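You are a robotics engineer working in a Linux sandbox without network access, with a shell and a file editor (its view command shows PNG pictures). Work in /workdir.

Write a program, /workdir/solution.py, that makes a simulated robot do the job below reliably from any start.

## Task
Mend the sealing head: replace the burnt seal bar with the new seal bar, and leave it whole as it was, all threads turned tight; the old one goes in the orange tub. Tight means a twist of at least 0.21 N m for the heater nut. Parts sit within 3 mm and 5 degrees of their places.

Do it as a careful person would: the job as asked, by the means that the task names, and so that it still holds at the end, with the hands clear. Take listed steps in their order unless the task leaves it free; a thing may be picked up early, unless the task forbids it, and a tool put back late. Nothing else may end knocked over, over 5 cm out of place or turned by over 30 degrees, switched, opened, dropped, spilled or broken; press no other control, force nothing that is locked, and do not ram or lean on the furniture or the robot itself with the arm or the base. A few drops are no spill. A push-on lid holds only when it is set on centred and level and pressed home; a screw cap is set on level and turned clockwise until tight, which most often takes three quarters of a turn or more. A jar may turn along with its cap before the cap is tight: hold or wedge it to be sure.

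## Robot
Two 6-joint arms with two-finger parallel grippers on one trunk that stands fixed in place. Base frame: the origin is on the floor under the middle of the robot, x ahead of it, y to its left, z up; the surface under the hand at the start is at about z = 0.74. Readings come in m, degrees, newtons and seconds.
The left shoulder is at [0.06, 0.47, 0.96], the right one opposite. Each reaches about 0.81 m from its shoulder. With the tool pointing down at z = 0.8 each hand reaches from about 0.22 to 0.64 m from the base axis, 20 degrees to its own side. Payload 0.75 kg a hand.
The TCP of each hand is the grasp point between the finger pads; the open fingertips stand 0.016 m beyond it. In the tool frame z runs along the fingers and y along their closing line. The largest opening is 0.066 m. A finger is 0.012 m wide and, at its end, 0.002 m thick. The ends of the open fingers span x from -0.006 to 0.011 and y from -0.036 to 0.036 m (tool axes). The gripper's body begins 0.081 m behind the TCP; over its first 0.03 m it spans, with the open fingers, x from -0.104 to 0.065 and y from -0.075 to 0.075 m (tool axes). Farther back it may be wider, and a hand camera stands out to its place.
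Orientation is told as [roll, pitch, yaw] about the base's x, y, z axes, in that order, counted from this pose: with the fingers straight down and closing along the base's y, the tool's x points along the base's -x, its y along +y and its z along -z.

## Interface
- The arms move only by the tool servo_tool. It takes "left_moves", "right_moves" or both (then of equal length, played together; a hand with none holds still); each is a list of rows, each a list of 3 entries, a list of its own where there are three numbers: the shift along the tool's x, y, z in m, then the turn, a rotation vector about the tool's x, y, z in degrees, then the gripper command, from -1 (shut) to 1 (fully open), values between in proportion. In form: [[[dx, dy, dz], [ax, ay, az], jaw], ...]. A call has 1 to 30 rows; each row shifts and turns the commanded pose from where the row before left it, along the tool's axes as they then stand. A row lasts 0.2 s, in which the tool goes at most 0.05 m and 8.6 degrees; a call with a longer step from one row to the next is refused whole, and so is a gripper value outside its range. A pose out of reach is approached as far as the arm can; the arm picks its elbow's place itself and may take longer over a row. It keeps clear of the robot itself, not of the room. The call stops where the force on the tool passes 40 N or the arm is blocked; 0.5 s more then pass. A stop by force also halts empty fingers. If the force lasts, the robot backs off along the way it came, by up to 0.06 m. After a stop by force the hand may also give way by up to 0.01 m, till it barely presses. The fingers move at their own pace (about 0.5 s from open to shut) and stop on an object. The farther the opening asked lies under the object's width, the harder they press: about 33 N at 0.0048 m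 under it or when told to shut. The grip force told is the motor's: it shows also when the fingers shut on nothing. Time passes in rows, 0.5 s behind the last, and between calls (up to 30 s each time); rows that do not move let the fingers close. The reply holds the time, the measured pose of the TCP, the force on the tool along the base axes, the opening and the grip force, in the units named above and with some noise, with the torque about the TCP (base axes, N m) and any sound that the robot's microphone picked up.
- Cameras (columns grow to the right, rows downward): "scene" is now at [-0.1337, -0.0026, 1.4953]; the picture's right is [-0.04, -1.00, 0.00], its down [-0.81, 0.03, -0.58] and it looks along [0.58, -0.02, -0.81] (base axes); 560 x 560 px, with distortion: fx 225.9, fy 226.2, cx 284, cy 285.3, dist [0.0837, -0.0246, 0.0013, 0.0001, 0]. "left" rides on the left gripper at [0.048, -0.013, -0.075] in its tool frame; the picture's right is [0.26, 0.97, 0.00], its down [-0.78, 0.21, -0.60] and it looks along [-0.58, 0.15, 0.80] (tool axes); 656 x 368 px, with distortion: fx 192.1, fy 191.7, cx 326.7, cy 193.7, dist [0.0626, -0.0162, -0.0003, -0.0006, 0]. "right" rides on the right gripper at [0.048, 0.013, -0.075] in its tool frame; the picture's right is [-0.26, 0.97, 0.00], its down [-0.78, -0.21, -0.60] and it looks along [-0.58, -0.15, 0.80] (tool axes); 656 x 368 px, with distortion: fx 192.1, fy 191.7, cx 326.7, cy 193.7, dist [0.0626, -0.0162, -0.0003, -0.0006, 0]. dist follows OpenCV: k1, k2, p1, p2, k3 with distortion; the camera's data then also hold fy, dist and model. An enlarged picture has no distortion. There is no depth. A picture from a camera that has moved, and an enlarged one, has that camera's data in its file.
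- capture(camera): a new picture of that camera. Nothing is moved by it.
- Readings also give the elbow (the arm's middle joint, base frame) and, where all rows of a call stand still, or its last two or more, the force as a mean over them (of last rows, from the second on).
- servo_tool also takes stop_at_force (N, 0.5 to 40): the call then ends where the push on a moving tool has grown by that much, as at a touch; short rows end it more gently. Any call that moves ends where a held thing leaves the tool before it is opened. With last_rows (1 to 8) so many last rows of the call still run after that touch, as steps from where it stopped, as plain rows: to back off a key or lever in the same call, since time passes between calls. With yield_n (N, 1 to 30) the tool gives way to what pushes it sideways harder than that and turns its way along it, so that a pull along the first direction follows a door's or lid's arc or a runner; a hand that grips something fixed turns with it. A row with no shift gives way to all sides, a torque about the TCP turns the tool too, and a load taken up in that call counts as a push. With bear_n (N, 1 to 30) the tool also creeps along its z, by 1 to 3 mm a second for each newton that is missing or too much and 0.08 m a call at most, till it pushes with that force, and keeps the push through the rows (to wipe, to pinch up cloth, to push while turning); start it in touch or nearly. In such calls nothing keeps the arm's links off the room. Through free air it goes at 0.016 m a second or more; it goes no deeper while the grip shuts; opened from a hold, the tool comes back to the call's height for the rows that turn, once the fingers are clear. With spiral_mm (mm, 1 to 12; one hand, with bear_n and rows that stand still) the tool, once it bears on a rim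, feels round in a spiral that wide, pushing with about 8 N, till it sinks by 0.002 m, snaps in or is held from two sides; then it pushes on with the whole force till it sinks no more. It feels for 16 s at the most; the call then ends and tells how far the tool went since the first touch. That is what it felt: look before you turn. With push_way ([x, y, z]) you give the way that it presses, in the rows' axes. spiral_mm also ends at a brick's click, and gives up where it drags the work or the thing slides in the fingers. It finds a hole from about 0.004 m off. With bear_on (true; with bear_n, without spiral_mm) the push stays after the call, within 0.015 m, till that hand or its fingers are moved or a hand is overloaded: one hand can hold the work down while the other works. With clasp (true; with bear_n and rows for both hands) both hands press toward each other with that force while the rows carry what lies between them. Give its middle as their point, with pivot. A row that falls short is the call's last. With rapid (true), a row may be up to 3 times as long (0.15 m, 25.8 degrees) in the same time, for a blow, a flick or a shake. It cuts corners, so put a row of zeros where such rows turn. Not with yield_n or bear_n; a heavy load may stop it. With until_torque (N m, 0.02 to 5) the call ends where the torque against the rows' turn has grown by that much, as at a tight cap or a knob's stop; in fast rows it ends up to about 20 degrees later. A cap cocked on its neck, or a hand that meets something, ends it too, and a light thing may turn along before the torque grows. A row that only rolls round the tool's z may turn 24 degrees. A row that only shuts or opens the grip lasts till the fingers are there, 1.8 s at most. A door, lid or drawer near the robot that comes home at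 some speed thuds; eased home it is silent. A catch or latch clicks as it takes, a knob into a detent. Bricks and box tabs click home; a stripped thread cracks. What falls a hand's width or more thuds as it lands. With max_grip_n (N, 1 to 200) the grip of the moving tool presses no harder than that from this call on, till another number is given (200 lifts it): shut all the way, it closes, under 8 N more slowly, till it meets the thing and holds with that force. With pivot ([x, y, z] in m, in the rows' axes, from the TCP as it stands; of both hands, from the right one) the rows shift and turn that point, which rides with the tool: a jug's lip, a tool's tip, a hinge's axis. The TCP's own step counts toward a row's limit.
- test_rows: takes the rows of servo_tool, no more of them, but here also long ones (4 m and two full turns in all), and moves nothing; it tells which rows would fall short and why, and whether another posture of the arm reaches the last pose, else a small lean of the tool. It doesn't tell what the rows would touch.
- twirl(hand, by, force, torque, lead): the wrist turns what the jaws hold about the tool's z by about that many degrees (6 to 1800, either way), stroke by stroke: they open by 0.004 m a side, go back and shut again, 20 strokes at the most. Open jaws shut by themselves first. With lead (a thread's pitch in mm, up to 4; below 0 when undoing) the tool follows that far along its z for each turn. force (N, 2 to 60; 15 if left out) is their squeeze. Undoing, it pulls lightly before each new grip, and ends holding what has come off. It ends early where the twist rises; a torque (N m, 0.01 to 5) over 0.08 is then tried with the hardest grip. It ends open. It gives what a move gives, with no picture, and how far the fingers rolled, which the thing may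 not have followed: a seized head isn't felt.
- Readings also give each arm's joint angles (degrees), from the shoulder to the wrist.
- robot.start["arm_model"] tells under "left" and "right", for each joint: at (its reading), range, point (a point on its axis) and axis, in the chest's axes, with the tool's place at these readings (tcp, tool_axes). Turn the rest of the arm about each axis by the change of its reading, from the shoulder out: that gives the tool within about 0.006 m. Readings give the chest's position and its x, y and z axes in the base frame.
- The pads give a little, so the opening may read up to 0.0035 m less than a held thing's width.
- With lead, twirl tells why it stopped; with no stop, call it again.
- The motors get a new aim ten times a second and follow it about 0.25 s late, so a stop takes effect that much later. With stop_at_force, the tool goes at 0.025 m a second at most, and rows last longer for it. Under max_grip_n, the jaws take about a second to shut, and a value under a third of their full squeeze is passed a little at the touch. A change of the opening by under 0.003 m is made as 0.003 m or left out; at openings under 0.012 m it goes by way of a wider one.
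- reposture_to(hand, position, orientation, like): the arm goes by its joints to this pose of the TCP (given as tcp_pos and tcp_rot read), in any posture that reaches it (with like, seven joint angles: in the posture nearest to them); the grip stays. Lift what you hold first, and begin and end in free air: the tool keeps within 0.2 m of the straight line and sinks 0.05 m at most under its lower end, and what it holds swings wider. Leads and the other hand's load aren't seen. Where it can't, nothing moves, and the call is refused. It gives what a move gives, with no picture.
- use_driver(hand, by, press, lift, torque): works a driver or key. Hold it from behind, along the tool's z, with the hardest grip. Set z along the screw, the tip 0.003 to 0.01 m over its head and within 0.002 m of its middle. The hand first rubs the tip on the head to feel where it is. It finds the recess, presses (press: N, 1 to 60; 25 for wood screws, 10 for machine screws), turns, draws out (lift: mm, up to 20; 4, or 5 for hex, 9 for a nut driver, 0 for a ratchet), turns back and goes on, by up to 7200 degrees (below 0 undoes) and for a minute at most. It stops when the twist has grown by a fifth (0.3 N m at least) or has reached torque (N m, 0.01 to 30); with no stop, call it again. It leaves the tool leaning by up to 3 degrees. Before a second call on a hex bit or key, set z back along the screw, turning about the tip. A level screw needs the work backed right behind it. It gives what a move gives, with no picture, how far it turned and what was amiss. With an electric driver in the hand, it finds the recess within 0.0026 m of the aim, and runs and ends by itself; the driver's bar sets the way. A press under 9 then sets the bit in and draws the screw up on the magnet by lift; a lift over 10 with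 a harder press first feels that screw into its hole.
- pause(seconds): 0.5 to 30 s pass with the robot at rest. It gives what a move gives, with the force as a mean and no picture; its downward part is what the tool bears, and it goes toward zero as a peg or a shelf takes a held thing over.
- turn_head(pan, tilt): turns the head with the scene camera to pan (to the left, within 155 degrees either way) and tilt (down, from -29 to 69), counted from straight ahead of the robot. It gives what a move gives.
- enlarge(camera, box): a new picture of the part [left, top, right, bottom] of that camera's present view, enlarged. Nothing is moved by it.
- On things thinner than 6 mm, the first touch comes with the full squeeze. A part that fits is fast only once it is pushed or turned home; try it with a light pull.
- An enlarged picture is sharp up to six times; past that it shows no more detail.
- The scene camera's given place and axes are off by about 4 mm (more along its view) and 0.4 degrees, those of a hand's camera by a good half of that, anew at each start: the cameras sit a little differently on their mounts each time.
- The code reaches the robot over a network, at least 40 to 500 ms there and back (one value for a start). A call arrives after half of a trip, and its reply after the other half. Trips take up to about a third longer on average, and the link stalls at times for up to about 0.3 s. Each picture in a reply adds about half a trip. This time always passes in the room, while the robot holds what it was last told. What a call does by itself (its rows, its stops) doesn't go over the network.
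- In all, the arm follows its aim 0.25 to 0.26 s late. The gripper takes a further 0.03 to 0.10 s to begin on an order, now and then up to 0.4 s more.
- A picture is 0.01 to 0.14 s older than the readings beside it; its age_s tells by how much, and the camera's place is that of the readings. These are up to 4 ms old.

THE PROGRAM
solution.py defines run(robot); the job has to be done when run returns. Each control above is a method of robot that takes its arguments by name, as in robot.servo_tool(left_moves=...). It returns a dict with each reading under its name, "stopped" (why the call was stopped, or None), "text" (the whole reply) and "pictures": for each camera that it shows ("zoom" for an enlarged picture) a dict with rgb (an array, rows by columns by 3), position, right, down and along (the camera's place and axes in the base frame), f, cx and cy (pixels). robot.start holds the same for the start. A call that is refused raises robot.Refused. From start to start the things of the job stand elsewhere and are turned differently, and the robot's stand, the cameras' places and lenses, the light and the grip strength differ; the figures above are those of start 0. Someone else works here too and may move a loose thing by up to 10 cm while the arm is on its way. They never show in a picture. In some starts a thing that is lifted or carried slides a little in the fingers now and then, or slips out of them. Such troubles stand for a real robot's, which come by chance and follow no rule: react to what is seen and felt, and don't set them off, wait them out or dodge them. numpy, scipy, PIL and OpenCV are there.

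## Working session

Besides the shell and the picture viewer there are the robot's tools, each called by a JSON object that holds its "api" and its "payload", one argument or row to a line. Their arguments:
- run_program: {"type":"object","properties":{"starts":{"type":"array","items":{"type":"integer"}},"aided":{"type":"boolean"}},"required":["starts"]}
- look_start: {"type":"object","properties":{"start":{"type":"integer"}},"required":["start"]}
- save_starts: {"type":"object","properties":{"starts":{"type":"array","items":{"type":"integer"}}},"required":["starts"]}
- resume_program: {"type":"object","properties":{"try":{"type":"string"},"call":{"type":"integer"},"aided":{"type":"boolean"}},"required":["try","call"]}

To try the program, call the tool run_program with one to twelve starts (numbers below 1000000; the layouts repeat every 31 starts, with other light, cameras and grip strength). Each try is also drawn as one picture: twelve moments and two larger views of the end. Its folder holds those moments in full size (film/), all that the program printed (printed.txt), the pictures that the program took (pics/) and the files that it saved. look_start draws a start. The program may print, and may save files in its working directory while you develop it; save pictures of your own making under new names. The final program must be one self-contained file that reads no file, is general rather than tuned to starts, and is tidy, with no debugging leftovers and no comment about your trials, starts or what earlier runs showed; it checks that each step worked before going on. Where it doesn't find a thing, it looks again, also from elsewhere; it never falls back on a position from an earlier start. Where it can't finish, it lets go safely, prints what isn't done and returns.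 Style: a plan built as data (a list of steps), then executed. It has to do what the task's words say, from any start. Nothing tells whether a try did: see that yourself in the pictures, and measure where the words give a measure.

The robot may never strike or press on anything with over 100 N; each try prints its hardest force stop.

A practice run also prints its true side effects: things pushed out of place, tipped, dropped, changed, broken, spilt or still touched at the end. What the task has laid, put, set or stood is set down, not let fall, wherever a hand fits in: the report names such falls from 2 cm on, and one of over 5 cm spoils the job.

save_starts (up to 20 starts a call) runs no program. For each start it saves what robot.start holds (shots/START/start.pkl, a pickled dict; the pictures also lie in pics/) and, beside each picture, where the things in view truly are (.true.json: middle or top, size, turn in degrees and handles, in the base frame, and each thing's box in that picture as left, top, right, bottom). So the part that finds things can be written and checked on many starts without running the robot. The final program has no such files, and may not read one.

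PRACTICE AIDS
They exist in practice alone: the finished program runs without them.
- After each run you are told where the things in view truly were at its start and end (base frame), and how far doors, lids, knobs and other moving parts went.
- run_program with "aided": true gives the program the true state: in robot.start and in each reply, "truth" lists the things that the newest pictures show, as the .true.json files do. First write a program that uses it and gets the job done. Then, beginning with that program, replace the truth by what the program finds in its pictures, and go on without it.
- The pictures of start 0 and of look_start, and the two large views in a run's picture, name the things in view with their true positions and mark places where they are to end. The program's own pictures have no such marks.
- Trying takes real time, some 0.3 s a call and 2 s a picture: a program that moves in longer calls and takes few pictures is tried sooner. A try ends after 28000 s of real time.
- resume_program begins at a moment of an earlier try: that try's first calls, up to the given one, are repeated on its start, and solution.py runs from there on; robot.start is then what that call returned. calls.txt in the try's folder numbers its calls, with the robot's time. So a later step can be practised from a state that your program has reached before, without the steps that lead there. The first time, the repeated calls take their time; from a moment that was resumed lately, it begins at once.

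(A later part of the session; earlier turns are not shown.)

{"api": "resume_program", "payload": {
  "try": "066_start173",
  "call": 17
}}

```text
start 173: the program ran to its end; ended at 59 s after 0 calls; force stops 0; side effects: w heater is still touched; picture: runs/067_start173/film.png
truly, at the start (base frame, m): head carrier middle [0.433, -0.076, 0.778], turned -122.0 degrees; new seal bar middle [0.308, 0.221, 0.758], turned -110.0 degrees; heater block middle [0.433, -0.076, 0.795], turned -122.0 degrees; heater nut middle [0.462, -0.03, 0.809], turned -122.0 degrees; heater nut middle [0.404, -0.122, 0.809], turned -122.0 degrees; burnt seal bar middle [0.433, -0.076, 0.772], turned -122.0 degrees; orange tub top [0.42, -0.324, 0.743], turned -62.0 degrees; orange tub middle [0.42, -0.324, 0.757], turned -62.0 degrees; repair kit board middle [0.43, 0.281, 0.744], turned -98.0 degrees; leaflet middle [0.742, -0.055, 0.873], turned -75.0 degrees; air filter middle [0.71, 0.36, 0.747], turned 96.0 degrees
truly, at the end (base frame, m): head carrier middle [0.399, -0.049, 0.778], turned -124.0 degrees; new seal bar middle [0.308, 0.221, 0.758], turned -110.0 degrees; heater block middle [0.399, -0.049, 0.795], turned -124.0 degrees; heater nut middle [0.429, -0.005, 0.809], turned -124.0 degrees; heater nut middle [0.369, -0.094, 0.809], turned -124.0 degrees; burnt seal bar middle [0.399, -0.049, 0.772], turned -124.0 degrees; orange tub top [0.42, -0.324, 0.743], turned -62.0 degrees; orange tub middle [0.42, -0.324, 0.757], turned -62.0 degrees; repair kit board middle [0.43, 0.281, 0.744], turned -98.0 degrees; leaflet middle [0.742, -0.055, 0.873], turned -75.0 degrees; heat sealer arm middle [0.375, 0.864, 0.947], turned to -0.0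 degrees (shut 0.0, open 22.0)
truly, parts that move: heat sealer arm turns from 0 (shut) to 22 (open) degrees: -0 at the start, -0 to -0 on the way, -0 at the end
stopped in row 11 (right hand): the arm was blocked; the commanded pose is now the measured one
['left_tcp_pos: [0.2793, 0.4457, 0.9521]', 'left_contact_force: [-1.7, 0.9, -1.5]', 'left_grip_width: 0.066', 'right_tcp_pos: [0.402, -0.0504, 0.8047]', 'right_contact_force: [-10.4, 10.9, -4.3]', 'right_grip_width: 0.0297']
```

{"api": "resume_program", "payload": {
  "try": "066_start182",
  "call": 23
}}

```text
start 182: the program ran to its end; ended at 58 s after 0 calls; force stops 0; side effects: w heater is still touched; picture: runs/068_start182/film.png
truly, at the start (base frame, m): head carrier middle [0.452, 0.064, 0.778], turned -71.0 degrees; new seal bar middle [0.622, 0.103, 0.75], turned -148.0 degrees; heater block middle [0.452, 0.064, 0.795], turned -71.0 degrees; heater nut middle [0.435, 0.116, 0.809], turned -71.0 degrees; heater nut middle [0.47, 0.013, 0.809], turned -71.0 degrees; burnt seal bar middle [0.452, 0.064, 0.772], turned -71.0 degrees; orange tub top [0.513, -0.223, 0.743], turned -106.0 degrees; orange tub middle [0.513, -0.223, 0.757], turned -106.0 degrees; repair kit board middle [0.495, 0.4, 0.744], turned -90.0 degrees
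truly, at the end (base frame, m): head carrier middle [0.407, 0.027, 0.778], turned -70.0 degrees; new seal bar middle [0.622, 0.103, 0.75], turned -148.0 degrees; heater block middle [0.407, 0.027, 0.795], turned -70.0 degrees; heater nut middle [0.389, 0.078, 0.809], turned -70.0 degrees; heater nut middle [0.425, -0.024, 0.809], turned -70.0 degrees; burnt seal bar middle [0.407, 0.027, 0.772], turned -70.0 degrees; orange tub top [0.513, -0.223, 0.743], turned -106.0 degrees; orange tub middle [0.513, -0.223, 0.757], turned -106.0 degrees; repair kit board middle [0.495, 0.4, 0.744], turned -90.0 degrees; leaflet middle [0.825, 0.091, 0.873], turned -81.0 degrees
stopped in row 11 (left hand): the arm was blocked; the commanded pose is now the measured one
['left_tcp_pos: [0.4022, 0.0218, 0.8]', 'left_contact_force: [-11.1, -14.2, -2.6]', 'left_grip_width: 0.0295', 'right_tcp_pos: [0.2793, -0.4412, 0.9517]', 'right_contact_force: [-1.1, -0.3, -1.4]', 'right_grip_width: 0.066']
```

{"api": "resume_program", "payload": {
  "try": "066_start182",
  "call": 26
}}

```text
start 182: the program ran to its end; ended at 62 s after 0 calls; force stops 0; side effects: w heater is still touched; picture: runs/069_start182/film.png
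truly, at the start (base frame, m): head carrier middle [0.452, 0.064, 0.778], turned -71.0 degrees; new seal bar middle [0.622, 0.103, 0.75], turned -148.0 degrees; heater block middle [0.452, 0.064, 0.795], turned -71.0 degrees; heater nut middle [0.435, 0.116, 0.809], turned -71.0 degrees; heater nut middle [0.47, 0.013, 0.809], turned -71.0 degrees; burnt seal bar middle [0.452, 0.064, 0.772], turned -71.0 degrees; orange tub top [0.513, -0.223, 0.743], turned -106.0 degrees; orange tub middle [0.513, -0.223, 0.757], turned -106.0 degrees; repair kit board middle [0.495, 0.4, 0.744], turned -90.0 degrees
truly, at the end (base frame, m): head carrier middle [0.41, 0.029, 0.778], turned -72.0 degrees; new seal bar middle [0.622, 0.103, 0.75], turned -148.0 degrees; heater block middle [0.411, 0.03, 0.795], turned -72.0 degrees; heater nut middle [0.393, 0.08, 0.809], turned -72.0 degrees; heater nut middle [0.427, -0.022, 0.809], turned -72.0 degrees; burnt seal bar middle [0.41, 0.029, 0.772], turned -72.0 degrees; orange tub top [0.513, -0.223, 0.743], turned -106.0 degrees; orange tub middle [0.513, -0.223, 0.757], turned -106.0 degrees; repair kit board middle [0.495, 0.4, 0.744], turned -90.0 degrees; leaflet middle [0.825, 0.091, 0.873], turned -81.0 degrees
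stopped in row 7 (left hand): the arm was blocked (hand on something outside); the commanded pose is now the measured one
['left_tcp_pos: [0.4081, 0.035, 0.8149]', 'left_contact_force: [3.2, -5.0, -0.1]', 'left_grip_width: 0.0397', 'right_tcp_pos: [0.2796, -0.441, 0.9519]', 'right_contact_force: [-0.6, -0.2, -1.1]', 'right_grip_width: 0.066']
```

```bash
cd /workdir; cp /tmp/solution_066.py solution.py; cmp solution.py runs/066_start173/solution.py && echo "solution.py is the tested program"
```

```text
solution.py is the tested program
```

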